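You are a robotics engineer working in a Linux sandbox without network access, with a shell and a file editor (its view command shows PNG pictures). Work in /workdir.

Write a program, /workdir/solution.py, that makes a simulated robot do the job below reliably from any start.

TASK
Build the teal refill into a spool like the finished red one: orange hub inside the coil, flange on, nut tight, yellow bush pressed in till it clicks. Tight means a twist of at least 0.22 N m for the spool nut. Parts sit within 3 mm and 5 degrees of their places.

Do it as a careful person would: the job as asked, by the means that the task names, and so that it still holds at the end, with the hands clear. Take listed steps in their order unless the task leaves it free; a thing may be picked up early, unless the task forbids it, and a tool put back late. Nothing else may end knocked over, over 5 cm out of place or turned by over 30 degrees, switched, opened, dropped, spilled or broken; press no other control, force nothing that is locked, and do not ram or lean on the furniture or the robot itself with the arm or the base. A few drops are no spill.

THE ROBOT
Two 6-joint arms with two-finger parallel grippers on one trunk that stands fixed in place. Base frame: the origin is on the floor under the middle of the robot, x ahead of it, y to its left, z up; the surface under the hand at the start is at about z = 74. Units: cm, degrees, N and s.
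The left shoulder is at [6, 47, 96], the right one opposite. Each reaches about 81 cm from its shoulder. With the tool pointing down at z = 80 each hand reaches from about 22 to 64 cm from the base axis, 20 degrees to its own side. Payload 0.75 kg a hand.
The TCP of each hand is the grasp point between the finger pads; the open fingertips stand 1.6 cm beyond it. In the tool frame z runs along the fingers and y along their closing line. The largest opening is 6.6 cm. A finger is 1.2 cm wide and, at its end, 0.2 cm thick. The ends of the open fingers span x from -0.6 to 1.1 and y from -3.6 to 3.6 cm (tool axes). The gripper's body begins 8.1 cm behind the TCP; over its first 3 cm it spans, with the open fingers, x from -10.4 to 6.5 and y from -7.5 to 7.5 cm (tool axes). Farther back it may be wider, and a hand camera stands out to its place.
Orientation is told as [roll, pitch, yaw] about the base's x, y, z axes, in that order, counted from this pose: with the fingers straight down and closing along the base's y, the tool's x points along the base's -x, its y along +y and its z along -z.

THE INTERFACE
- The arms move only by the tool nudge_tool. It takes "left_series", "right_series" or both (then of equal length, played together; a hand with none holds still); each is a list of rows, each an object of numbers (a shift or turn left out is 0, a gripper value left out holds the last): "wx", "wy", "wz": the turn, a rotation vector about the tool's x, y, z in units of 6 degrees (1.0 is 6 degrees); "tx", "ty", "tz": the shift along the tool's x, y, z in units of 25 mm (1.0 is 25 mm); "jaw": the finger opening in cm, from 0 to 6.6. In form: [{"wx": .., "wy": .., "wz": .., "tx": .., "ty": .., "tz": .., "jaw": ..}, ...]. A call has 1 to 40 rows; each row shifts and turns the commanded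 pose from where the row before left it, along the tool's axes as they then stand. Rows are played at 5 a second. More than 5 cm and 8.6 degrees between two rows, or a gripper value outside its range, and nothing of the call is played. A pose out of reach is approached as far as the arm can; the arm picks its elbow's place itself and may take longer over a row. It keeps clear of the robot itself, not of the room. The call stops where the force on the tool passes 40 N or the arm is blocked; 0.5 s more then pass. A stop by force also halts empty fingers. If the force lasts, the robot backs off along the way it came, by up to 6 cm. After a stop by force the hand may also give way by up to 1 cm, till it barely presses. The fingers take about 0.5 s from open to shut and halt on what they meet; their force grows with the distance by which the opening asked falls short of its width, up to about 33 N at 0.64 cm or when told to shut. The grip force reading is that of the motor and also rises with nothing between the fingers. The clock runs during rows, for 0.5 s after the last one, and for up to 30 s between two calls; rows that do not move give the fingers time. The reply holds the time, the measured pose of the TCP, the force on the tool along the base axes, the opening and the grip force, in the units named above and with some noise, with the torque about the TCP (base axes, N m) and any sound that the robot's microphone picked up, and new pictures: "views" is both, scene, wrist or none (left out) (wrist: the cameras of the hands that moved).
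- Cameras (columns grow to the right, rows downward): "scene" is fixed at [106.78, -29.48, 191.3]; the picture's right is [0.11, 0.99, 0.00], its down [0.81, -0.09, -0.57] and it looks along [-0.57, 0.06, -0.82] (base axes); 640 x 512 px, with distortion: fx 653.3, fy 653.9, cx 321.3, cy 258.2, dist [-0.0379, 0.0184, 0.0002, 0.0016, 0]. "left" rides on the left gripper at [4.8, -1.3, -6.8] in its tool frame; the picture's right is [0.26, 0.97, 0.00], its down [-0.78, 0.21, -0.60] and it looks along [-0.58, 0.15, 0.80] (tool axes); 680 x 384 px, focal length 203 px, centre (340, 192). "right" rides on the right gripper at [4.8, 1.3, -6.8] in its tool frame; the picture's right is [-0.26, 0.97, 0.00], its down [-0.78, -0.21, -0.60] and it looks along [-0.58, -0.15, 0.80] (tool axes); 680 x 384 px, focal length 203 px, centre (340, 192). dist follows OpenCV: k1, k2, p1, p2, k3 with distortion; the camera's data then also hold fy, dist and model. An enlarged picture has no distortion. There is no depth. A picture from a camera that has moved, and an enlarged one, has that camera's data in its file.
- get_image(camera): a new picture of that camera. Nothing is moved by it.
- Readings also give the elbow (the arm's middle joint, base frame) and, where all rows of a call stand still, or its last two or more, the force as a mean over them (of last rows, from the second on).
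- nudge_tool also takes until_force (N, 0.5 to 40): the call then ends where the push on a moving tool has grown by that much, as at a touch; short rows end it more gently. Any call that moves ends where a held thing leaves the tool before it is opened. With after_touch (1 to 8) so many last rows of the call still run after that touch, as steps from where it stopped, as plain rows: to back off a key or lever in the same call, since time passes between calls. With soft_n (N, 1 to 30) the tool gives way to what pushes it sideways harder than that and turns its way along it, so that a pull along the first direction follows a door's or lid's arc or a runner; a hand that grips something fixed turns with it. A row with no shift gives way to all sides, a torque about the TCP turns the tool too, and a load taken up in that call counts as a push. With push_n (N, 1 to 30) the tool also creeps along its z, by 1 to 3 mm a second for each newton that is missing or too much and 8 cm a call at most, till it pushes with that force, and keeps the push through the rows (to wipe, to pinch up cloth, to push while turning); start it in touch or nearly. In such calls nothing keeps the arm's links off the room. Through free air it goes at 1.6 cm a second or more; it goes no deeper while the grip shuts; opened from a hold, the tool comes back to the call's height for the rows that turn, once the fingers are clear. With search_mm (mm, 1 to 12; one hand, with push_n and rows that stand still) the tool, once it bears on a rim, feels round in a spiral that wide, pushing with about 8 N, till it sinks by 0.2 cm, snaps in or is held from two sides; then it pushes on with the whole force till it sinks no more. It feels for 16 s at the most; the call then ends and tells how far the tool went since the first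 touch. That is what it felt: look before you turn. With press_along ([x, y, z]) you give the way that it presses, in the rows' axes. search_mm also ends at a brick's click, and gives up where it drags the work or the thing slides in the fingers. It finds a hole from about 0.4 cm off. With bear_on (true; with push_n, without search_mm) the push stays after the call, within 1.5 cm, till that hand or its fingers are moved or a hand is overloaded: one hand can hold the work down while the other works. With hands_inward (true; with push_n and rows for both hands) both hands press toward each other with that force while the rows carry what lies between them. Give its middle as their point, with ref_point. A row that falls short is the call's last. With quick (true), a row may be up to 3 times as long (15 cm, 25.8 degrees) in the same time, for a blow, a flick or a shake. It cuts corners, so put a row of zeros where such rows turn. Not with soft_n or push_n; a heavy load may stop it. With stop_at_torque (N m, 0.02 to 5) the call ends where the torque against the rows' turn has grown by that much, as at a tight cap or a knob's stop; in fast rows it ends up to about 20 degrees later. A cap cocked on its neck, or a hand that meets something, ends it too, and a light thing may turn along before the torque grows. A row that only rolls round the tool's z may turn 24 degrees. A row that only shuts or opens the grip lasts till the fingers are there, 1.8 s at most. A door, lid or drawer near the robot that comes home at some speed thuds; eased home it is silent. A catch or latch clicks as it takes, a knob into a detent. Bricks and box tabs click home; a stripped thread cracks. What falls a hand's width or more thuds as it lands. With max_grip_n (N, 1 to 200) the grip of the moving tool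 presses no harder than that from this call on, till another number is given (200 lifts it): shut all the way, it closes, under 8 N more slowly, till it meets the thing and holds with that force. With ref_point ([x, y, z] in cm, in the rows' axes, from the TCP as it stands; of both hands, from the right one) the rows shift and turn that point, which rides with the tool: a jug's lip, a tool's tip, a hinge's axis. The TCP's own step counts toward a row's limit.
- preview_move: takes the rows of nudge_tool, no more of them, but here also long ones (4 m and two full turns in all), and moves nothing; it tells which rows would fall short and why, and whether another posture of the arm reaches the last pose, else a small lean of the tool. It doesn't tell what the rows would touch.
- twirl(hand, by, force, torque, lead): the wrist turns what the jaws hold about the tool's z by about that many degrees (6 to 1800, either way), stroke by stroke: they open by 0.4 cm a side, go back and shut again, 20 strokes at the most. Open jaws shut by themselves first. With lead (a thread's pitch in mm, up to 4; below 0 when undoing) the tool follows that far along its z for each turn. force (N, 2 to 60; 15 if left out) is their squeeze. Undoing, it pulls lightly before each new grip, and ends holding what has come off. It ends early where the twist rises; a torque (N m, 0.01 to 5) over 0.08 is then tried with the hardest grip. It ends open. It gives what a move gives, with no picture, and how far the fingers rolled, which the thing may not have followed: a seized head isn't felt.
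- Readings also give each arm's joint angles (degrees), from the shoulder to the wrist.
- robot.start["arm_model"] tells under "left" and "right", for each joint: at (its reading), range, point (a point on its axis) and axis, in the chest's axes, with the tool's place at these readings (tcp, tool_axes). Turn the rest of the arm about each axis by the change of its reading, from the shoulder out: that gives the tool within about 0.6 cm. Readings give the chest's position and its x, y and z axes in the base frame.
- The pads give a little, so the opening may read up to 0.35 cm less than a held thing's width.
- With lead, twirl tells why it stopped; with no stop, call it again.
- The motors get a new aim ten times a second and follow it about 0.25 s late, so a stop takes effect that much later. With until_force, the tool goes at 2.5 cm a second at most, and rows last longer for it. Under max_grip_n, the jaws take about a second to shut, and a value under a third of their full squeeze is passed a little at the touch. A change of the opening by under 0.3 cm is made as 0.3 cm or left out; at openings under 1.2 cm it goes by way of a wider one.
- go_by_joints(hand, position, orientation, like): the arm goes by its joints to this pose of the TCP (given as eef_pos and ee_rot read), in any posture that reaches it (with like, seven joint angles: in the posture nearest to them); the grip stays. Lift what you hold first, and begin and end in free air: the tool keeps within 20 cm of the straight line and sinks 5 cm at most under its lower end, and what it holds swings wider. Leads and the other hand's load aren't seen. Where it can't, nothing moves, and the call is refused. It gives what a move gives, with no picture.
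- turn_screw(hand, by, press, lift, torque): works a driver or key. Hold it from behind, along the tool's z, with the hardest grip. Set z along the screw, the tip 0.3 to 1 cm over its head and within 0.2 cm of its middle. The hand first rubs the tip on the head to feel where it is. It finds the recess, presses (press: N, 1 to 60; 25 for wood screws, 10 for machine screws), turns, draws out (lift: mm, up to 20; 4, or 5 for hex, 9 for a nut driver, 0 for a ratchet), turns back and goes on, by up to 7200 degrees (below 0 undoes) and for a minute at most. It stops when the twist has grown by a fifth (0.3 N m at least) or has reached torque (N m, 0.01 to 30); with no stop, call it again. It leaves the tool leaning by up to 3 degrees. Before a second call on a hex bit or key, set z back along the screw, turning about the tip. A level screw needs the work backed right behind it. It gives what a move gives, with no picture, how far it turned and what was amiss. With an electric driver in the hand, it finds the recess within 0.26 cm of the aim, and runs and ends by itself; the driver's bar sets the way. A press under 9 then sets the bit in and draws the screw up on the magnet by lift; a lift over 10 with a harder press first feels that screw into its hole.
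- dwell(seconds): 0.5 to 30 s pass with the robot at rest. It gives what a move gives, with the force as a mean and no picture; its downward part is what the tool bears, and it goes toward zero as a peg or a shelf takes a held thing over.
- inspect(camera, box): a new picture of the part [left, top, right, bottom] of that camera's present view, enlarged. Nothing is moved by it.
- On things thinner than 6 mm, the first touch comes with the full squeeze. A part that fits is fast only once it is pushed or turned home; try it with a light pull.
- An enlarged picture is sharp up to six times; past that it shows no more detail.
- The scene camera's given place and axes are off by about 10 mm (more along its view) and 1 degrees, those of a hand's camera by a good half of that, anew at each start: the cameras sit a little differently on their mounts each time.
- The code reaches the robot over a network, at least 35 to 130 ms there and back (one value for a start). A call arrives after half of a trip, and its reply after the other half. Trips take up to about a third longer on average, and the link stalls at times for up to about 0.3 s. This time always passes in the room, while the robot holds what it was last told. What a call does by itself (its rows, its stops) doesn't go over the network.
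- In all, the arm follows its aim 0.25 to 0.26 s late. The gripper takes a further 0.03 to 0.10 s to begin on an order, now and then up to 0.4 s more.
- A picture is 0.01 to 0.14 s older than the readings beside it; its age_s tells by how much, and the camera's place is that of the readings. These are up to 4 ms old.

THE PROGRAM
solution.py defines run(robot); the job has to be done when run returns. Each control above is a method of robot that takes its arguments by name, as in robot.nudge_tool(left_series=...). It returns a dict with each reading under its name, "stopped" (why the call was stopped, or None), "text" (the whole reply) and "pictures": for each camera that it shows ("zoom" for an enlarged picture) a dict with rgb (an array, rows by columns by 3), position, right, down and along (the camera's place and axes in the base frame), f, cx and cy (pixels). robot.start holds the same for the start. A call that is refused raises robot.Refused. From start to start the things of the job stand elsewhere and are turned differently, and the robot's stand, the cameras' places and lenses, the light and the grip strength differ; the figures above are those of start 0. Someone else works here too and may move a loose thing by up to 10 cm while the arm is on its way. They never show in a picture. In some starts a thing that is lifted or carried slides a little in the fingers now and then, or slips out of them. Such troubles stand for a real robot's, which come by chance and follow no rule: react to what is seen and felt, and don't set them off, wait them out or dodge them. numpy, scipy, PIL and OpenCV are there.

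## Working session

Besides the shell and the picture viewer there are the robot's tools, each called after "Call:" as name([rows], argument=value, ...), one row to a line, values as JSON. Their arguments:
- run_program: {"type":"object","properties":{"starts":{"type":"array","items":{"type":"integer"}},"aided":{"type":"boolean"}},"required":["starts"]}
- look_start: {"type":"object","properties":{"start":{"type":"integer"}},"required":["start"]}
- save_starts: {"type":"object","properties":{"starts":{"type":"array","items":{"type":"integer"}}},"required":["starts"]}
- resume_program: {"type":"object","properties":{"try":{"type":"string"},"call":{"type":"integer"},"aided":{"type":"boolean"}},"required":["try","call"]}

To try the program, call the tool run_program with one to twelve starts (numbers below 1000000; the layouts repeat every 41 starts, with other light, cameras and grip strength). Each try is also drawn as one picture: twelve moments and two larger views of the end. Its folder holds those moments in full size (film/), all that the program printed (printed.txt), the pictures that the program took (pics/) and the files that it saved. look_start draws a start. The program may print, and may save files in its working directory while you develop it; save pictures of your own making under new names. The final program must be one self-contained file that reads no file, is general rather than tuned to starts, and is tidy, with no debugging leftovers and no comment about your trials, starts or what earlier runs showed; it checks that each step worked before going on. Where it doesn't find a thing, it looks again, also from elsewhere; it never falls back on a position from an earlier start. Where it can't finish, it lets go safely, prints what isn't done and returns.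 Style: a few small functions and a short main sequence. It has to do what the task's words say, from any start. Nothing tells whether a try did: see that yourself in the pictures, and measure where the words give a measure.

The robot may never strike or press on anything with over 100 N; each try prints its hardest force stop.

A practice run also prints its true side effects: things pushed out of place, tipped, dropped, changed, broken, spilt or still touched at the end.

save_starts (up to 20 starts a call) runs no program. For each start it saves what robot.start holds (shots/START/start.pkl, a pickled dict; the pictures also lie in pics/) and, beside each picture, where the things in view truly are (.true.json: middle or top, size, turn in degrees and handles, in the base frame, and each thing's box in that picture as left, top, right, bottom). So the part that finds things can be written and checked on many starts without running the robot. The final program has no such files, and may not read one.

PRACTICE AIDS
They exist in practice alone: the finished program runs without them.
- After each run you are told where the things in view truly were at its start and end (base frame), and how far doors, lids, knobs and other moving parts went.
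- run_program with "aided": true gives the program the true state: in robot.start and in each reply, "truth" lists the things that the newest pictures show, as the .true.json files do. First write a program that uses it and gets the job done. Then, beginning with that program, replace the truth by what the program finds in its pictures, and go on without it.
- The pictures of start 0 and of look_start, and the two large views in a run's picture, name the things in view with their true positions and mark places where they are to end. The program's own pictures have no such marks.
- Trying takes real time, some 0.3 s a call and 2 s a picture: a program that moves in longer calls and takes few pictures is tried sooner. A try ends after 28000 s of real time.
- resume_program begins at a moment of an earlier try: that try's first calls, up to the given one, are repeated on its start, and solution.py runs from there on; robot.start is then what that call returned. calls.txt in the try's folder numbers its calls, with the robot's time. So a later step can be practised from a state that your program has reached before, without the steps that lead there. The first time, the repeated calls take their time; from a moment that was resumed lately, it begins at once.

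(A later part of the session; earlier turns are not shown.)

View /workdir/dev/z.png

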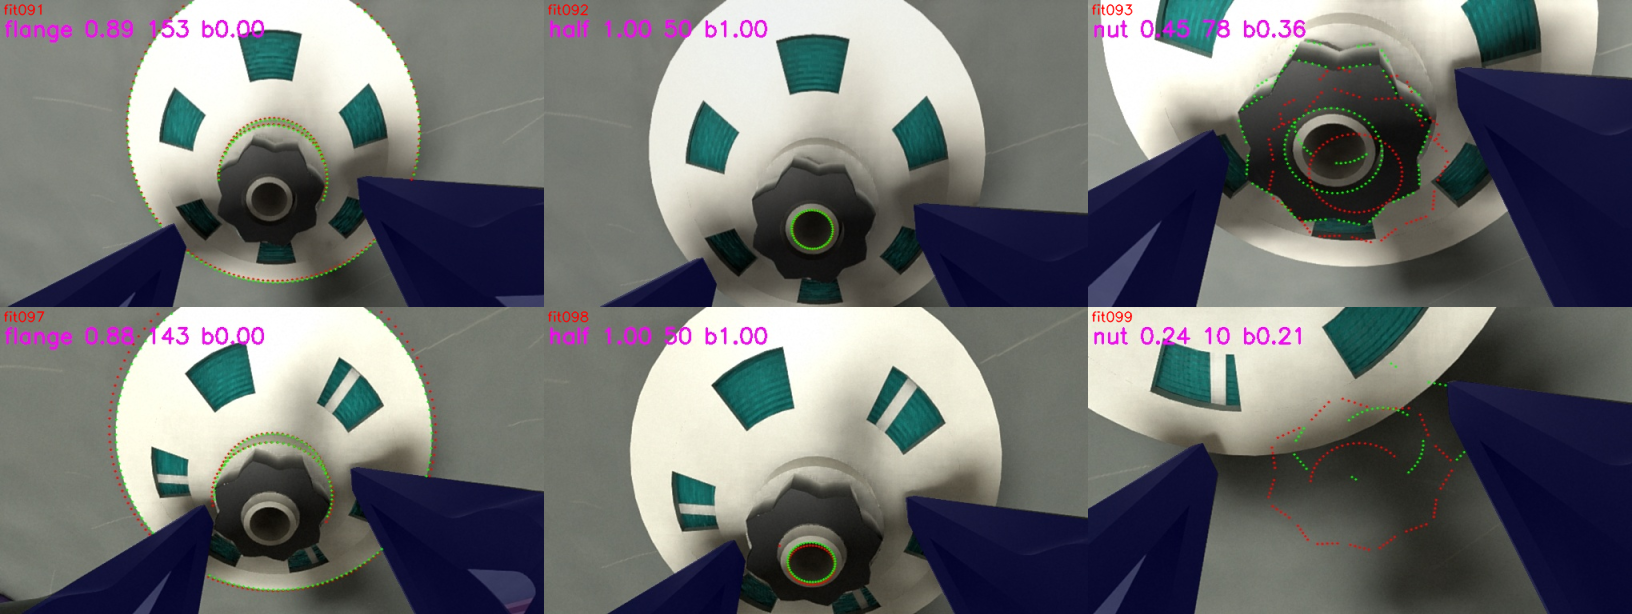

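```bash
cd /workdir; ls; wc -l src/*.py dev/*.py; cat dev/build.sh
```

```text
__pycache__
dev
pics
runs
shots
solution.py
src
start0
   56 src/a_head.py
  254 src/b_vision.py
  122 src/c_arm.py
  199 src/d_world.py
   69 src/e_survey.py
  164 src/f_grip.py
  173 src/g_job.py
   48 dev/base0.py
   81 dev/debug.py
   38 dev/exp1.py
   67 dev/geo.py
   25 dev/main.py
   12 dev/mont.py
   12 dev/t_coil.py
   14 dev/t_crop.py
   34 dev/t_fing.py
   41 dev/t_fric.py
   22 dev/t_kin.py
   42 dev/t_kin2.py
   26 dev/t_lag.py
   14 dev/t_surv.py
   23 dev/util.py
 1536 total
#!/bin/bash
# build.sh "letters" extra files... -> solution.py
cd /workdir; L=$1; shift
cat src/[$L]_*.py "$@" > solution.py && python3 -m py_compile solution.py
```

```bash
cd /workdir; cat src/a_head.py src/b_vision.py
```

```text
"""Builds the teal refill into a spool: coil, hub, flange, nut and bush go onto the spool half in that order.

Lengths are in cm. A pose is a 4 x 4 matrix; a part's frame has its origin in the middle of its underside.
"""
import itertools

import cv2
import numpy as np
from numpy.linalg import inv, norm
from scipy.spatial.transform import Rotation

UP = np.array([0.0, 0.0, 1.0])
TOOL_DOWN = np.diag([-1.0, 1.0, -1.0])
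TABLE_Z = 74.0


class Trouble(Exception):
    """A step that could not be done."""


def make_pose(position=(0, 0, 0), rotation=np.eye(3)):
    pose = np.eye(4)
    pose[:3, :3], pose[:3, 3] = rotation, position
    return pose


def turn(rotvec):
    return Rotation.from_rotvec(rotvec).as_matrix()


def apply(pose, points):
    return np.asarray(points, float) @ pose[:3, :3].T + pose[:3, 3]


def unit(v):
    return v / (norm(v, axis=-1, keepdims=True) + 1e-12)


def swing(a, b):
    """The smallest rotation vector that takes direction a to direction b."""
    axis = np.cross(unit(a), unit(b))
    return unit(axis) * np.arctan2(norm(axis), unit(a) @ unit(b))


def angle(a, b):
    return np.degrees(norm(swing(a, b)))


def difference(goal, pose):
    """The shift and the rotation vector that take pose to goal."""
    return np.r_[goal[:3, 3] - pose[:3, 3], Rotation.from_matrix(goal[:3, :3] @ pose[:3, :3].T).as_rotvec()]


def raised(pose, height):
    return make_pose(height * UP) @ pose


# ---------------------------------------------------------------- shapes

class Shape:
    """A turned part: the rings (r, z) that show as edges, the mouth of its bore first; the tubes
    (r in, r out, z0, z1) it is made of; its upright walls (r, z0, z1); the levels of its lobed outline;
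    and the rims (r, z) that show only against what lies behind them."""

    def __init__(self, rings, tubes, walls=(), lobes=(), rims=()):
        self.rings, self.tubes, self.walls, self.lobes, self.rims = rings, tubes, walls, lobes, rims
        self.radius = NUT_LOBE if lobes else max(r for r, _ in rings)
        self.height = rings[0][1]
        self.spin = 30 if lobes else 1

    def hides(self, points, eye, slack=0.04):
        """Which points (in the part's frame) the part hides from the eye."""
        hidden, ray = np.zeros(len(points), bool), eye - points
        rise = np.where(np.abs(ray[:, 2]) < 1e-6, 1e-6, ray[:, 2])
        nearest = -(points[:, :2] * ray[:, :2]).sum(1) / ((ray[:, :2] ** 2).sum(1) + 1e-9)
        for inner, outer, low, high in self.tubes:
            ends = np.sort(np.clip((np.array([[low + slack], [high - slack]]) - points[:, 2]) / rise, 0, 1), axis=0)
            at = np.vstack([ends, np.clip(nearest, *ends)])
            radii = norm(points[:, :2] + at[..., None] * ray[:, :2], axis=2)
            hidden |= (ends[1] > ends[0]) & (radii[2] < outer - slack) & (radii[:2].max(0) > inner + slack)
        return hidden

    def outline(self, eye):
        """Points and tangents of the edges that the eye sees, in the part's frame, and which are of the bore."""
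        points, tangents = [], []
        for r, z in [*self.rings, *self.rims]:
            a = np.linspace(0, 2 * np.pi, int(40 + 14 * r), endpoint=False)
            if (r, z) in self.rims:
                a = a[eye[0] * np.cos(a) + eye[1] * np.sin(a) < r]
            points.append(np.c_[r * np.cos(a), r * np.sin(a), np.full(len(a), z)])
            tangents.append(np.c_[-np.sin(a), np.cos(a), 0 * a])
        for r, low, high in self.walls:
            if np.hypot(*eye[:2]) > 1.1 * r:
                for sign in (-1, 1):
                    a = np.arctan2(eye[1], eye[0]) + sign * np.arccos(r / np.hypot(*eye[:2]))
                    z = np.linspace(low, high, int(5 + 3 * (high - low)))[1:-1]
                    points.append(np.c_[np.full((len(z), 2), [r * np.cos(a), r * np.sin(a)]), z])
                    tangents.append(np.tile(UP, (len(z), 1)))
        for z in self.lobes:
            a = np.arange(17) * np.pi / 8
            corners = np.c_[np.cos(a), np.sin(a), 0 * a] * np.resize([NUT_LOBE, NUT_VALLEY], 17)[:, None] + z * UP
            for share in (0.2, 0.35, 0.5, 0.65, 0.8):
                points.append(corners[:-1] + share * np.diff(corners, axis=0))
                tangents.append(unit(np.diff(corners, axis=0)))
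        bore = np.arange(sum(map(len, points))) < len(points[0])
        points, tangents = np.vstack(points), np.vstack(tangents)
        seen = ~self.hides(points, eye)
        return points[seen], tangents[seen], bore[seen]


class Fingers:
    """The two fingers at an opening, in the tool's frame."""

    radius, spin, lobes = 3.5, 1, ()

    def __init__(self, gap):
        self.gap = gap

    def corners(self, sign, length):
        """The finger's corners at its tip and so far behind it: inner near, inner far, outer near, outer far."""
        tip = np.array([[0.82, 0, 1.6], [-0.15, 0, 1.6], [0.82, 0.28, 1.6], [-0.15, 0.28, 1.6]])
        taper = np.array([[0.2, 0.092, -1], [-0.353, 0.092, -1], [0.197, 0.418, -1], [-0.353, 0.418, -1]])
        return (np.vstack([tip, tip + length * taper]) + [0, self.gap / 2, 0]) * [1, sign, 1]

    def outline(self, eye):
        share = np.linspace(0.1, 0.9, 18)[:, None]
        lines = [self.corners(sign, 2.0)[pair] for sign in (-1, 1) for pair in ([0, 1], [1, 5], [2, 6])]
        points = np.vstack([a + share * (b - a) for a, b in lines])
        return points, np.repeat([unit(b - a) for a, b in lines], len(share), axis=0), points[:, 2] > 1.59


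NUT_LOBE, NUT_VALLEY = 2.3, 1.96
SHAPES = {
    "half": Shape([(0.735, 7.6), (7, 0.4), (2.65, 0.4)],
                  [(0, 7, 0, 0.4), (0, 2.6, 0.3, 0.85), (0.735, 1.1, 0.7, 7.5)], [(1.1, 1.0, 7.2)]),
    "coil": Shape([(2.7, 3.62), (2.95, 3.62), (2.7, -0.02), (6.19, 0.05)], [(2.7, 6.15, 0, 3.6)], [(6.2, 0, 3.6)], rims=[(6.18, 3.55)]),
    "hub": Shape([(1.15, 4.6), (2.62, 3), (2.62, 0), (1.7, 3), (1.7, 4.6)],
                 [(1.15, 2.62, 0, 3), (1.15, 1.7, 2.9, 4.6)], [(2.62, 0, 3), (1.7, 3, 4.6)]),
    "flange": Shape([(1.75, 1.73), (7, 0.4), (2.5, 0.4), (2.5, 1.73)], [(1.75, 7, 0, 0.4), (1.75, 2.5, 0.3, 1.73)]),
    "nut": Shape([(1.125, 1.4), (1.125, 0)], [(1.125, 2.1, 0, 1.4)], lobes=(1.4, 0)),
    "bush": Shape([(0.4, 2), (1.25, 2), (1.25, 1)], [(0.4, 1.25, 1, 2), (0, 0.7, 0, 1.1)], [(1.25, 1, 2)]),
}


# ---------------------------------------------------------------- pictures

def without_windings(tone):
    """Paints the coil in one colour, so that its windings are not taken for edges."""
    red, green, blue = cv2.split(cv2.GaussianBlur(tone, (0, 0), 0.7))
    teal = np.clip(((np.minimum(green, blue) - red) / green - 0.06) / 0.09, 0, 1)[..., None]
    return tone + teal * (np.float32([110, 190, 185]) - tone)


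class Picture:
    """A picture with its camera. The pose's axes are the picture's right, its down and the line of sight."""

    def __init__(self, data, pose=None):
        self.pose = self.pose_of(data) if pose is None else pose
        self.rgb = np.asarray(data["rgb"])
        self.size = np.array(self.rgb.shape[1::-1])
        self.f, self.centre = data["f"], np.array([data["cx"], data["cy"]], float) - 0.5
        self.k1, self.k2 = data.get("dist", (0, 0))[:2]
        self.tone = cv2.GaussianBlur(without_windings(16 * np.sqrt(self.rgb.astype(np.float32) + 8)), (0, 0), 0.9)
        self.covered = np.zeros(self.rgb.shape[:2], np.uint8)

    @staticmethod
    def pose_of(data):
        return make_pose(data["position"],
                         Rotation.from_matrix(np.c_[data["right"], data["down"], data["along"]]).as_matrix())

    @property
    def eye(self):
        return self.pose[:3, 3]

    def project(self, points):
        local = (points - self.eye) @ self.pose[:3, :3]
        flat = local[..., :2] / np.maximum(local[..., 2:], 0.05)
        r2 = np.minimum((flat ** 2).sum(-1, keepdims=True), 1)
        return self.centre + self.f * flat * (1 + self.k1 * r2 + self.k2 * r2 ** 2)

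    def on_level(self, pixels, z):
        """Where the rays through these pixels meet the level z."""
        flat = (np.asarray(pixels, float) - self.centre) / self.f
        r2 = (flat ** 2).sum(-1, keepdims=True)
        flat = flat / (1 + self.k1 * r2 + self.k2 * r2 ** 2)
        rays = np.concatenate([flat, np.ones_like(r2)], -1) @ self.pose[:3, :3].T
        return self.eye + rays * (z - self.eye[2]) / np.minimum(rays[..., 2:], -1e-3)

    def shows(self, pixels, margin=3):
        inside = ((pixels > margin) & (pixels < self.size - 1 - margin)).all(-1)
        at = np.clip(pixels, 0, self.size - 1).astype(int)
        return inside & (self.covered[at[..., 1], at[..., 0]] == 0)

    def cover(self, corners):
        """Marks the hull of these points as not to be looked at."""
        hull = cv2.convexHull(np.clip(self.project(corners), -9000, 9000).astype(np.int32))
        cv2.fillConvexPoly(self.covered, hull, 1)

    def edges(self, pixels, normals, width):
        """Offset and strength of the best edge within width pixels along each normal."""
        steps = np.arange(-width - 1, width + 1.01, 0.5)
        across = normals[:, ::-1] * [-1, 1]
        profile = 0
        for side in (-1.5, 0, 1.5):
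            at = ((pixels + side * across)[:, None] + steps[:, None] * normals[:, None]).astype(np.float32)
            profile = profile + cv2.remap(self.tone, at[..., 0], at[..., 1], cv2.INTER_LINEAR,
                                          borderMode=cv2.BORDER_REPLICATE) / 3
        slope = norm(profile[:, 2:] - profile[:, :-2], axis=2)
        before, here, after = slope[:, :-2], slope[:, 1:-1], slope[:, 2:]
        merit = ((here >= before) & (here > after)) * np.sqrt(here) * np.exp(-(steps[2:-2] / width) ** 2)
        pick = np.arange(len(pixels)), merit.argmax(1)
        fine = 0.25 * (before - after)[pick] / np.minimum((before - 2 * here + after)[pick], -1e-6)
        return steps[2:-2][pick[1]] + np.clip(fine, -0.25, 0.25), here[pick] * (merit[pick] > 0)

    def edge_maps(self, shrink):
        """For eight directions, how much each place of the shrunken picture looks like an edge across it."""
        small = cv2.resize(self.tone, None, fx=1 / shrink, fy=1 / shrink, interpolation=cv2.INTER_AREA)
        gx, gy = cv2.Sobel(small, cv2.CV_32F, 1, 0) / 8, cv2.Sobel(small, cv2.CV_32F, 0, 1) / 8
        slopes = [norm(gx * np.cos(a) + gy * np.sin(a), axis=2) for a in np.arange(8) * np.pi / 8]
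        maps = []
        for k in range(8):
            clear = np.maximum(slopes[k] - 2 * slopes[(k + 4) % 8], 0).astype(np.float32)
            maps.append(np.pad(cv2.GaussianBlur(clear / (clear + 6), (0, 0), 0.9), 1))
        return np.array(maps)


class Fit:
    """A pose fitted to a picture: the share and number of its edge points that were found, the share of
    those at the bore, and the pose's covariance."""

    def __init__(self, pose, share=0.0, count=0, bore=0.0, covariance=None):
        self.pose, self.share, self.count, self.bore, self.covariance = pose, share, count, bore, covariance
        self.good = share > 0.45 and count > 35


def visible_outline(picture, shape, pose, blockers):
    """The edge points that the picture shows: in the part's frame, as pixels, their normals, which are the bore's."""
    points, tangents, bore = shape.outline(apply(inv(pose), picture.eye))
    world = apply(pose, points)
    pixels = picture.project(world)
    keep = picture.shows(pixels)
    for other, other_pose in blockers:
        keep &= ~other.hides(apply(inv(other_pose), world), apply(inv(other_pose), picture.eye), -0.03)
    along = unit(picture.project(apply(pose, points + 0.01 * tangents)) - pixels)
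    return points[keep], pixels[keep], along[keep, ::-1] * [1, -1], bore[keep]


def refine(picture, shape, pose, sigma, blockers, widths):
    """Fits the shape's edges to the picture's. sigma: how far the pose may be off (cm, degrees of tilt)."""
    expected = pose
    stiffness = 1 / np.r_[[sigma[0]] * 3, np.radians([sigma[1], sigma[1], shape.spin])] ** 2
    for width in widths:
        points, pixels, normals, bore = visible_outline(picture, shape, pose, blockers)
        if len(points) < 12:
            return Fit(pose)
        offset, strength = picture.edges(pixels, normals, width)
        targets, trust = pixels + offset[:, None] * normals, strength ** 2 / (strength ** 2 + 16)
        for _ in range(4):
            world = apply(pose, points)
            now = picture.project(world)
            miss = ((targets - now) * normals).sum(1)
            slope = np.stack([((picture.project(world + e) - now) * normals).sum(1) for e in 1e-3 * np.eye(3)], 1) * 1e3
            jacobian = np.c_[slope, np.cross(world - pose[:3, 3], slope)]
            weight = trust / (1 + (miss / (0.4 * width)) ** 2) ** 2
            normal = jacobian.T @ (weight[:, None] * jacobian) + np.diag(stiffness)
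            step = np.linalg.solve(normal, jacobian.T @ (weight * miss) + stiffness * difference(expected, pose))
            pose = make_pose(pose[:3, 3] + step[:3], turn(step[3:]) @ pose[:3, :3])
    found = (np.abs(miss) < 0.8) & (strength > 2.5)
    return Fit(pose, found.mean(), int(found.sum()), found[bore].sum() / max(bore.sum(), 8), inv(normal))


def candidates(picture, shape, pose, reach, depth, blockers, count=4):
    """The poses within reach (across the view) and depth (along it) whose edges match the picture best."""
    sight = pose[:3, 3] - picture.eye
    distance = norm(sight)
    zoom = picture.f / max(sight @ picture.pose[:3, 2], 1.0)
    shrink = max(1.0, reach * zoom / 22, min(shape.radius / 45, reach / 4) * zoom)
    maps, step = picture.edge_maps(shrink), 1.4 * shrink / zoom
    grid = np.arange(-np.ceil(reach / step), np.ceil(reach / step) + 1) * step
    first = unit(np.cross(sight, picture.pose[:3, 1]))
    across = (grid[:, None, None] * first + grid[:, None] * np.cross(unit(sight), first)).reshape(-1, 3)
    levels = int(np.ceil(depth * shape.radius / distance / step))
    scored = []
    for spin in np.radians([0, 11.25, 22.5, 33.75] if shape.lobes else [0]):
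        spun = pose @ make_pose(rotation=turn(spin * UP))
        points, _, normals, _ = visible_outline(picture, shape, spun, blockers)
        if len(points) < 12:
            continue
        thin = slice(None, None, 1 + len(points) // 160)
        bins = np.round(np.arctan2(normals[thin, 1], normals[thin, 0]) / np.pi * 8).astype(int) % 8
        for farther in np.linspace(-depth, depth, 2 * levels + 1):
            shifts = across + farther * unit(sight)
            pixels = picture.project(apply(spun, points[thin]) + shifts[:, None])
            at = np.clip((pixels + 0.5) / shrink + 1, 0, np.array(maps.shape[:0:-1]) - 1).astype(int)
            score = maps[bins, at[..., 1], at[..., 0]].mean(1)
            scored += [(score[k], make_pose(shifts[k]) @ spun) for k in np.argsort(-score)[:12]]
    best = []
    for _, candidate in sorted(scored, key=lambda entry: -entry[0]):
        if len(best) < count and all(norm(candidate[:3, 3] - other[:3, 3]) > 2 * step for other in best):
            best.append(candidate)
    return best, shrink


def locate(picture, shape, pose, reach, depth, tilt, blockers=()):
    """Finds the shape near an expected pose."""
    starts, shrink = candidates(picture, shape, pose, reach, depth, blockers)
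    widths = [w for w in shrink * np.array([4, 3, 2, 1.2]) if w > 3] + [3, 2, 1.5]
    fits = [refine(picture, shape, start, (max(reach, depth), tilt), blockers, widths) for start in [pose] + starts]
    return max(fits, key=lambda fit: fit.share * fit.count * (1 + fit.bore))
```

```bash
cd /workdir; cat src/c_arm.py src/d_world.py
```

```text
# ---------------------------------------------------------------- arms

JOINTS = [0, 1, 3, 4, 5, 6]
FRICTION_LAG = np.radians([0.11, 0.62, 0.36, 0.08, 0.13, 0.2])
STEP_SCATTER = np.radians([0.07, 0.08, 0.08, 0.3, 0.3, 0.3])
WRIST_REACH = 58.3


class Arm:
    """One arm. Its poses are the true ones: the readings with the estimated joint offsets."""

    def __init__(self, robot, side):
        self.robot, self.side = robot, side
        model, chest = robot.start["arm_model"][side], np.array(robot.start["chest position"])
        self.at, self.limits = np.radians(model["at"])[JOINTS], np.radians(model["range"])[JOINTS]
        self.points, self.axes = np.array(model["point"])[JOINTS] + chest, unit(np.array(model["axis"])[JOINTS])
        self.home = make_pose(model["tcp"] + chest, Rotation.from_matrix(np.transpose(model["tool_axes"])).as_matrix())
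        self.shoulder = self.points[1]
        self.offsets, self.heading, self.travelled = np.zeros(6), np.zeros(6), 0.0
        self.joints = self.at
        self.read(robot.start)

    def forward(self, joints):
        """The tool's pose and Jacobian."""
        chain, points, axes = np.eye(4), [], []
        for point, axis, rotation in zip(self.points, self.axes, turn(self.axes * (joints - self.at)[:, None])):
            points.append(apply(chain, point))
            axes.append(chain[:3, :3] @ axis)
            chain = chain @ make_pose(point - rotation @ point, rotation)
        pose = chain @ self.home
        return pose, np.c_[np.cross(axes, pose[:3, 3] - np.array(points)), axes].T

    def inverse(self, goal, joints):
        """The joint angles for a pose, or for the nearest one that the arm reaches."""
        scale = np.repeat([1.0, 20.0], 3)
        for _ in range(40):
            pose, jacobian = self.forward(joints)
            jacobian, miss = scale[:, None] * jacobian, scale * difference(goal, pose)
            if norm(miss) < 1e-3:
                break
            step = np.linalg.solve(jacobian.T @ jacobian + 0.3 * np.eye(6), jacobian.T @ miss)
            joints = np.clip(joints + step / max(1, np.abs(step).max() / 0.3), *self.limits.T)
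        return joints

    def read(self, reply):
        self.reply = reply
        rotation = Rotation.from_euler("xyz", reply[self.side + "_ee_rot"], degrees=True).as_matrix() @ TOOL_DOWN
        before = self.joints
        self.joints = self.inverse(make_pose(reply[self.side + "_eef_pos"], rotation),
                                   np.radians(reply[self.side + "_joint angles"])[JOINTS])
        self.travelled += np.abs(self.joints - before).sum()
        self.gap, self.force = reply[self.side + "_finger_gap"], np.array(reply[self.side + "_ft_force"])
        return reply

    @property
    def pose(self):
        return self.forward(self.joints + self.offsets)[0]

    def stretch(self, pose):
        """How far the wrist is from the shoulder at this pose of the tool."""
        return norm(apply(pose, [0, 0, -20]) - self.shoulder)

    def play(self, rows, **options):
        for first in range(0, len(rows), 40):
            self.read(self.robot.nudge_tool(**{self.side + "_series": rows[first:first + 40]}, **options))
            if self.reply["stopped"]:
                self.heading = np.zeros(6)
                break
        return self.reply

    def jaw(self, opening, **options):
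        return self.play([{"jaw": float(opening)}, {}, {}], **options)

    def roll(self, degrees, per_row=23.5, **options):
        """Turns the tool about its own axis."""
        count = int(np.ceil(abs(degrees) / per_row + 1e-6))
        return self.play([{"wz": float(degrees / count / 6)}] * count + [{}] * 3, **options)

    def step(self, change, speed=2.0, **options):
        """Turns the joints by so much, with the tool on a straight line, making up for their friction."""
        heading = np.where(np.abs(change) > 2e-4, np.sign(change), self.heading)
        start, taut, end = (self.forward(self.joints + lag)[0] for lag in (
            self.heading * FRICTION_LAG, heading * FRICTION_LAG, heading * FRICTION_LAG + change))
        way = difference(end, taut)
        count = int(np.ceil(max(norm(way[:3]) / speed, np.degrees(norm(way[3:])) / 5.2, 0.1)))
        shares = np.arange(1, count + 1) / count
        if count > 3:
            shares = (1 - np.cos(np.pi * shares)) / 2
        path = [start, taut] + [make_pose(taut[:3, 3] + s * way[:3], turn(s * way[3:]) @ taut[:3, :3]) for s in shares]
        self.heading = heading
        return self.play([row(inv(a) @ b) for a, b in zip(path, path[1:])] + [{}], **options)

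    def move(self, goal, speed=2.0, **options):
        return self.step(self.inverse(goal, self.joints + self.offsets) - self.offsets - self.joints, speed, **options)

    def settle(self, goal, point, sideways=0.05, upward=0.15, tilt=1.0):
        """Trims the pose till a point (in the tool's frame) is where the goal has it, moving few joints."""
        weights = 1 / np.r_[sideways, sideways, upward, np.radians([tilt, tilt, 4])]
        for _ in range(5):
            pose, jacobian = self.forward(self.joints + self.offsets)
            jacobian[:3] += np.cross(jacobian[3:].T, pose[:3, :3] @ point).T
            jacobian = weights[:, None] * jacobian
            miss = weights * difference(goal @ make_pose(point), pose @ make_pose(point))
            if norm(miss) < 1.5:
                break
            self.step(min((self.trim(jacobian, miss, mask) for mask in range(1, 64)), key=lambda t: t[0])[1])

    def trim(self, jacobian, miss, mask):
        """The cost and the joint changes of a correction by the joints in the bit mask."""
        used = np.array([bool(mask >> k & 1) for k in range(6)])
        change = np.zeros(6)
        change[used] = np.linalg.lstsq(jacobian[:, used], miss, rcond=None)[0]
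        doubt = used * STEP_SCATTER * np.where(np.sign(change) == self.heading, 0.5, 1)
        return norm(miss - jacobian @ change) ** 2 + norm(jacobian * doubt) ** 2, change


def row(motion):
    """A row of nudge_tool for a motion in the tool's frame."""
    values = np.r_[motion[:3, 3] / 2.5, Rotation.from_matrix(motion[:3, :3]).as_rotvec(degrees=True) / 6]
    return dict(zip(("tx", "ty", "tz", "wx", "wy", "wz"), values.tolist()))


# ---------------------------------------------------------------- where everything is

SIDES = ("left", "right")
HAND_BODY = np.array([[x, y, -8.1] for x in np.linspace(-10.4, 6.5, 9) for y in np.linspace(-7.5, 7.5, 8)]
                     + [[x, y, -6.5] for x in (4, 6.5) for y in (-2, 0, 2)])


def hand_points(gap):
    """Points all over the fingers and the front of the gripper's body, in the tool's frame."""
    return np.vstack([Fingers(gap).corners(sign, length) for sign in (-1, 1) for length in (2, 3.5, 5, 6.5)] + [HAND_BODY])


def camera_mount(side):
    """Where a hand's camera is meant to sit in the tool's frame; it looks at the TCP."""
    sign = 1 if side == "right" else -1
    right, along = unit(np.array([-0.2557 * sign, 0.9668, 0])), unit(np.array([-0.5768, -0.1526 * sign, 0.8025]))
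    return make_pose([4.77, 1.26 * sign, -6.78], np.c_[right, np.cross(along, right), along])


class World:
    """A Kalman filter over the arms' joint offsets, the cameras' mounts and the parts' poses.

    Each thing rides on a parent: a hand, the spool half or (None) the table.
    """

    def __init__(self, robot):
        self.robot = robot
        self.arms = {side: Arm(robot, side) for side in SIDES}
        names = [*SIDES, *(camera + " camera" for camera in (*SIDES, "scene")), *SHAPES]
        self.block = {name: slice(6 * k, 6 * k + 6) for k, name in enumerate(names)}
        self.covariance = np.zeros((6 * len(names),) * 2)
        self.parent, self.local = {}, {}
        scene = Picture(robot.start["pictures"]["scene"])
        self.put("scene camera", None, scene.pose, (1, 1, 1.5), (1, 1, 1))
        for side in SIDES:
            self.loosen(side, np.radians([0.6, 1.3, 1.3, 1.5, 2.5, 2.5]))
            self.put(side + " camera", side, camera_mount(side), (0.5, 0.5, 0.8), (0.6, 0.6, 0.6))

    def loosen(self, name, sigma):
        self.covariance[self.block[name], self.block[name]] += np.diag(np.square(sigma))

    def unsettle(self, name, point, shift, tilt):
        """The thing may have shifted on its parent, and tilted about a point (in its own frame)."""
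        lever = np.eye(6)
        lever[:3, 3:] = np.cross(np.eye(3), point)
        self.covariance[self.block[name], self.block[name]] += (
            lever @ np.diag(np.r_[[shift] * 3, np.radians([tilt, tilt, 0])] ** 2) @ lever.T)

    def may_have_slid(self, name, shift):
        self.loosen(name, [shift, shift, 0, 0, 0, 0])

    def put(self, name, parent, local, shift, degrees):
        """Sets a thing's pose on its parent anew, with how far it may be off."""
        self.parent[name], self.local[name] = parent, local
        self.covariance[self.block[name]] = self.covariance[:, self.block[name]] = 0
        self.loosen(name, np.r_[shift, np.radians(degrees)])

    def hand_over(self, name, parent, shift, tilt):
        """From now on the thing rides on another parent."""
        self.put(name, parent, inv(self.pose(parent)) @ self.pose(name), [shift] * 3, (tilt, tilt, 0))

    def pose(self, name, error=None):
        if name is None:
            return np.eye(4)
        own = np.zeros(6) if error is None else error[self.block[name]]
        if name in SIDES:
            arm = self.arms[name]
            return arm.forward(arm.joints + arm.offsets + own)[0]
        return self.pose(self.parent[name], error) @ self.local[name] @ make_pose(own[:3], turn(own[3:]))

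    def parts(self):
        return [name for name in SHAPES if name in self.local]

    def chain(self, name):
        return [] if name is None else [name] + self.chain(self.parent.get(name))

    def sensitivity(self, viewer, name):
        """How the thing's pose, as seen from the viewer, changes with each unknown."""
        here, pose = self.pose(viewer), self.pose(name)
        slopes = np.zeros((6, len(self.covariance)))
        for link in set(self.chain(viewer) + self.chain(name)):
            for k in range(self.block[link].start, self.block[link].stop):
                error = 1e-5 * (np.arange(len(self.covariance)) == k)
                seen = here @ inv(self.pose(viewer, error)) @ self.pose(name, error)
                slopes[:, k] = np.r_[seen[:3, 3] - pose[:3, 3], swing(pose[:3, 2], seen[:3, 2])] / 1e-5
        return slopes

    def doubt(self, viewer, name):
        """The covariance of the thing's pose as seen from the viewer."""
        for side, arm in self.arms.items():
            self.loosen(side, np.radians([0.04, 0.08, 0.08, 0.15, 0.15, 0.15]) * np.sqrt(arm.travelled))
            arm.travelled = 0.0
        slopes = self.sensitivity(viewer, name)
        return slopes @ self.covariance @ slopes.T

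    def update(self, camera, name, fit):
        """Takes in a sighting, unless it is at odds with all that is known."""
        viewer, pose = camera + " camera", self.pose(name)
        sight = fit.pose[:3, 3] - self.pose(viewer)[:3, 3]
        noise = fit.covariance + np.diag(np.r_[[0.015] * 3, np.radians([0.15] * 3)] ** 2)
        noise[:3, :3] += np.outer(sight, sight) * 0.003 ** 2
        miss = np.r_[fit.pose[:3, 3] - pose[:3, 3], swing(pose[:3, 2], fit.pose[:3, 2])]
        spread = self.doubt(viewer, name) + noise
        if miss @ np.linalg.solve(spread, miss) > 60:
            return False
        gain = self.covariance @ self.sensitivity(viewer, name).T @ inv(spread)
        self.covariance -= gain @ spread @ gain.T
        error = gain @ miss
        for side, arm in self.arms.items():
            arm.offsets = arm.offsets + error[self.block[side]]
        for thing in self.local:
            own = error[self.block[thing]]
            self.local[thing] = self.local[thing] @ make_pose(own[:3], turn(own[3:]))
        if name == "nut":
            lobe = self.pose(name)[:3, :3].T @ fit.pose[:3, 0]
            self.local[name] = self.local[name] @ make_pose(rotation=turn(np.arctan2(lobe[1], lobe[0]) * UP))
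        return True

    def picture(self, camera, around=None, margin=0.0):
        """A new picture, enlarged round the given points if there are any; None if they are out of view."""
        if around is None:
            data = self.robot.get_image(camera=camera)["pictures"][camera]
        else:
            box = self.box(camera, around, margin)
            if box is None:
                return None
            data = self.robot.inspect(camera=camera, box=box)["pictures"]["zoom"]
        if camera in SIDES:
            arm = self.arms[camera]
            arm.joints = arm.inverse(Picture.pose_of(data) @ inv(camera_mount(camera)), arm.joints)
        return Picture(data, self.pose(camera + " camera"))

    def box(self, camera, points, margin):
        whole = Picture(self.robot.start["pictures"][camera], self.pose(camera + " camera"))
        pixels = whole.project(points)
        pixels = pixels[whole.shows(pixels, 0)]
        if len(pixels) < 10:
            return None
        pad = margin * whole.f / norm(points.mean(0) - whole.eye) + 3
        share = np.clip(((np.ptp(pixels, axis=0) + 2 * pad) / whole.size).max(), 1 / 7, 1)
        half = share * whole.size / 2
        middle = np.clip((pixels.min(0) + pixels.max(0)) / 2, half, whole.size - half)
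        return np.round(np.r_[middle - half, middle + half]).astype(int).tolist()

    def cover_hands(self, picture, name):
        """Marks the fingers where they hide the part, and the grippers' bodies."""
        for side, arm in self.arms.items():
            if norm(arm.pose[:3, 3] - self.pose(name)[:3, 3]) < 60 and angle(
                    arm.pose[:3, 3] - picture.eye, picture.pose[:3, 2]) < 40:
                for sign in (-1, 1):
                    picture.cover(apply(arm.pose, Fingers(arm.gap).corners(sign, 6.5)))

    def look(self, camera, name, reach=None, bore=0.0):
        """Looks for a part where it is expected and takes in what is seen. Tells whether it was there."""
        shape, pose, eye = SHAPES[name], self.pose(name), self.pose(camera + " camera")[:3, 3]
        doubt = self.doubt(camera + " camera", name)
        along = unit(pose[:3, 3] - eye) @ doubt[:3, :3] @ unit(pose[:3, 3] - eye)
        depth = 2 * reach if reach else 0.2 + 2.5 * np.sqrt(along)
        reach = reach or 0.25 + 2.5 * np.sqrt(max(np.trace(doubt[:3, :3]) - along, 0))
        picture = self.picture(camera, apply(pose, shape.outline(apply(inv(pose), eye))[0]), reach)
        if picture is None:
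            return False
        self.cover_hands(picture, name)
        blockers = [(SHAPES[other], self.pose(other)) for other in self.parts() if other != name]
        tilt = 1 + 2 * np.degrees(np.sqrt(np.trace(doubt[3:, 3:])))
        fit = locate(picture, shape, self.pose(name), reach, depth, tilt, blockers)
        return fit.good and fit.bore >= bore and self.update(camera, name, fit)

    def survey(self, camera):
        picture = self.picture(camera)
        for arm in self.arms.values():
            if arm.side != camera:
                picture.cover(apply(arm.pose, np.vstack([hand_points(arm.gap), HAND_BODY - 14 * UP])))
        return Survey(picture)

    def find(self, name, camera, survey):
        """Tries the places that have the part's colour, till an enlarged picture shows its shape there.
        A part that sits on the spool half is found together with it."""
        loose = "half" if self.parent.get(name) == "half" else name
        level = TABLE_Z + MARKS[name][0] + (self.local[name][2, 3] if loose != name else 0)
        on_tray = SHAPES[loose].radius < 3
        for place in survey.places(name, level):
            pixel = survey.picture.project(np.r_[place, level])
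            place = Picture(self.robot.start["pictures"][camera], self.pose(camera + " camera")).on_level(pixel, level)
            self.put(loose, None, make_pose([*place[:2], TABLE_Z + 0.3 * on_tray]),
                     (8, 8, 0.1 + 0.2 * on_tray), (0.2, 0.2, 0))
            if self.look(camera, name, 1.8, 0.45):
                return True
        return False

    def calibrate_camera(self, side):
        """Finds the hand's camera on its mount from how it sees the fingers."""
        arm = self.arms[side]
        fingers = Fingers(arm.gap)
        picture = self.picture(side, apply(arm.pose, fingers.outline(None)[0]), 1.2)
        fit = locate(picture, fingers, arm.pose, 1.6, 2.0, 1.0)
        return fit.share > 0.6 and self.update(side, side, fit)
```

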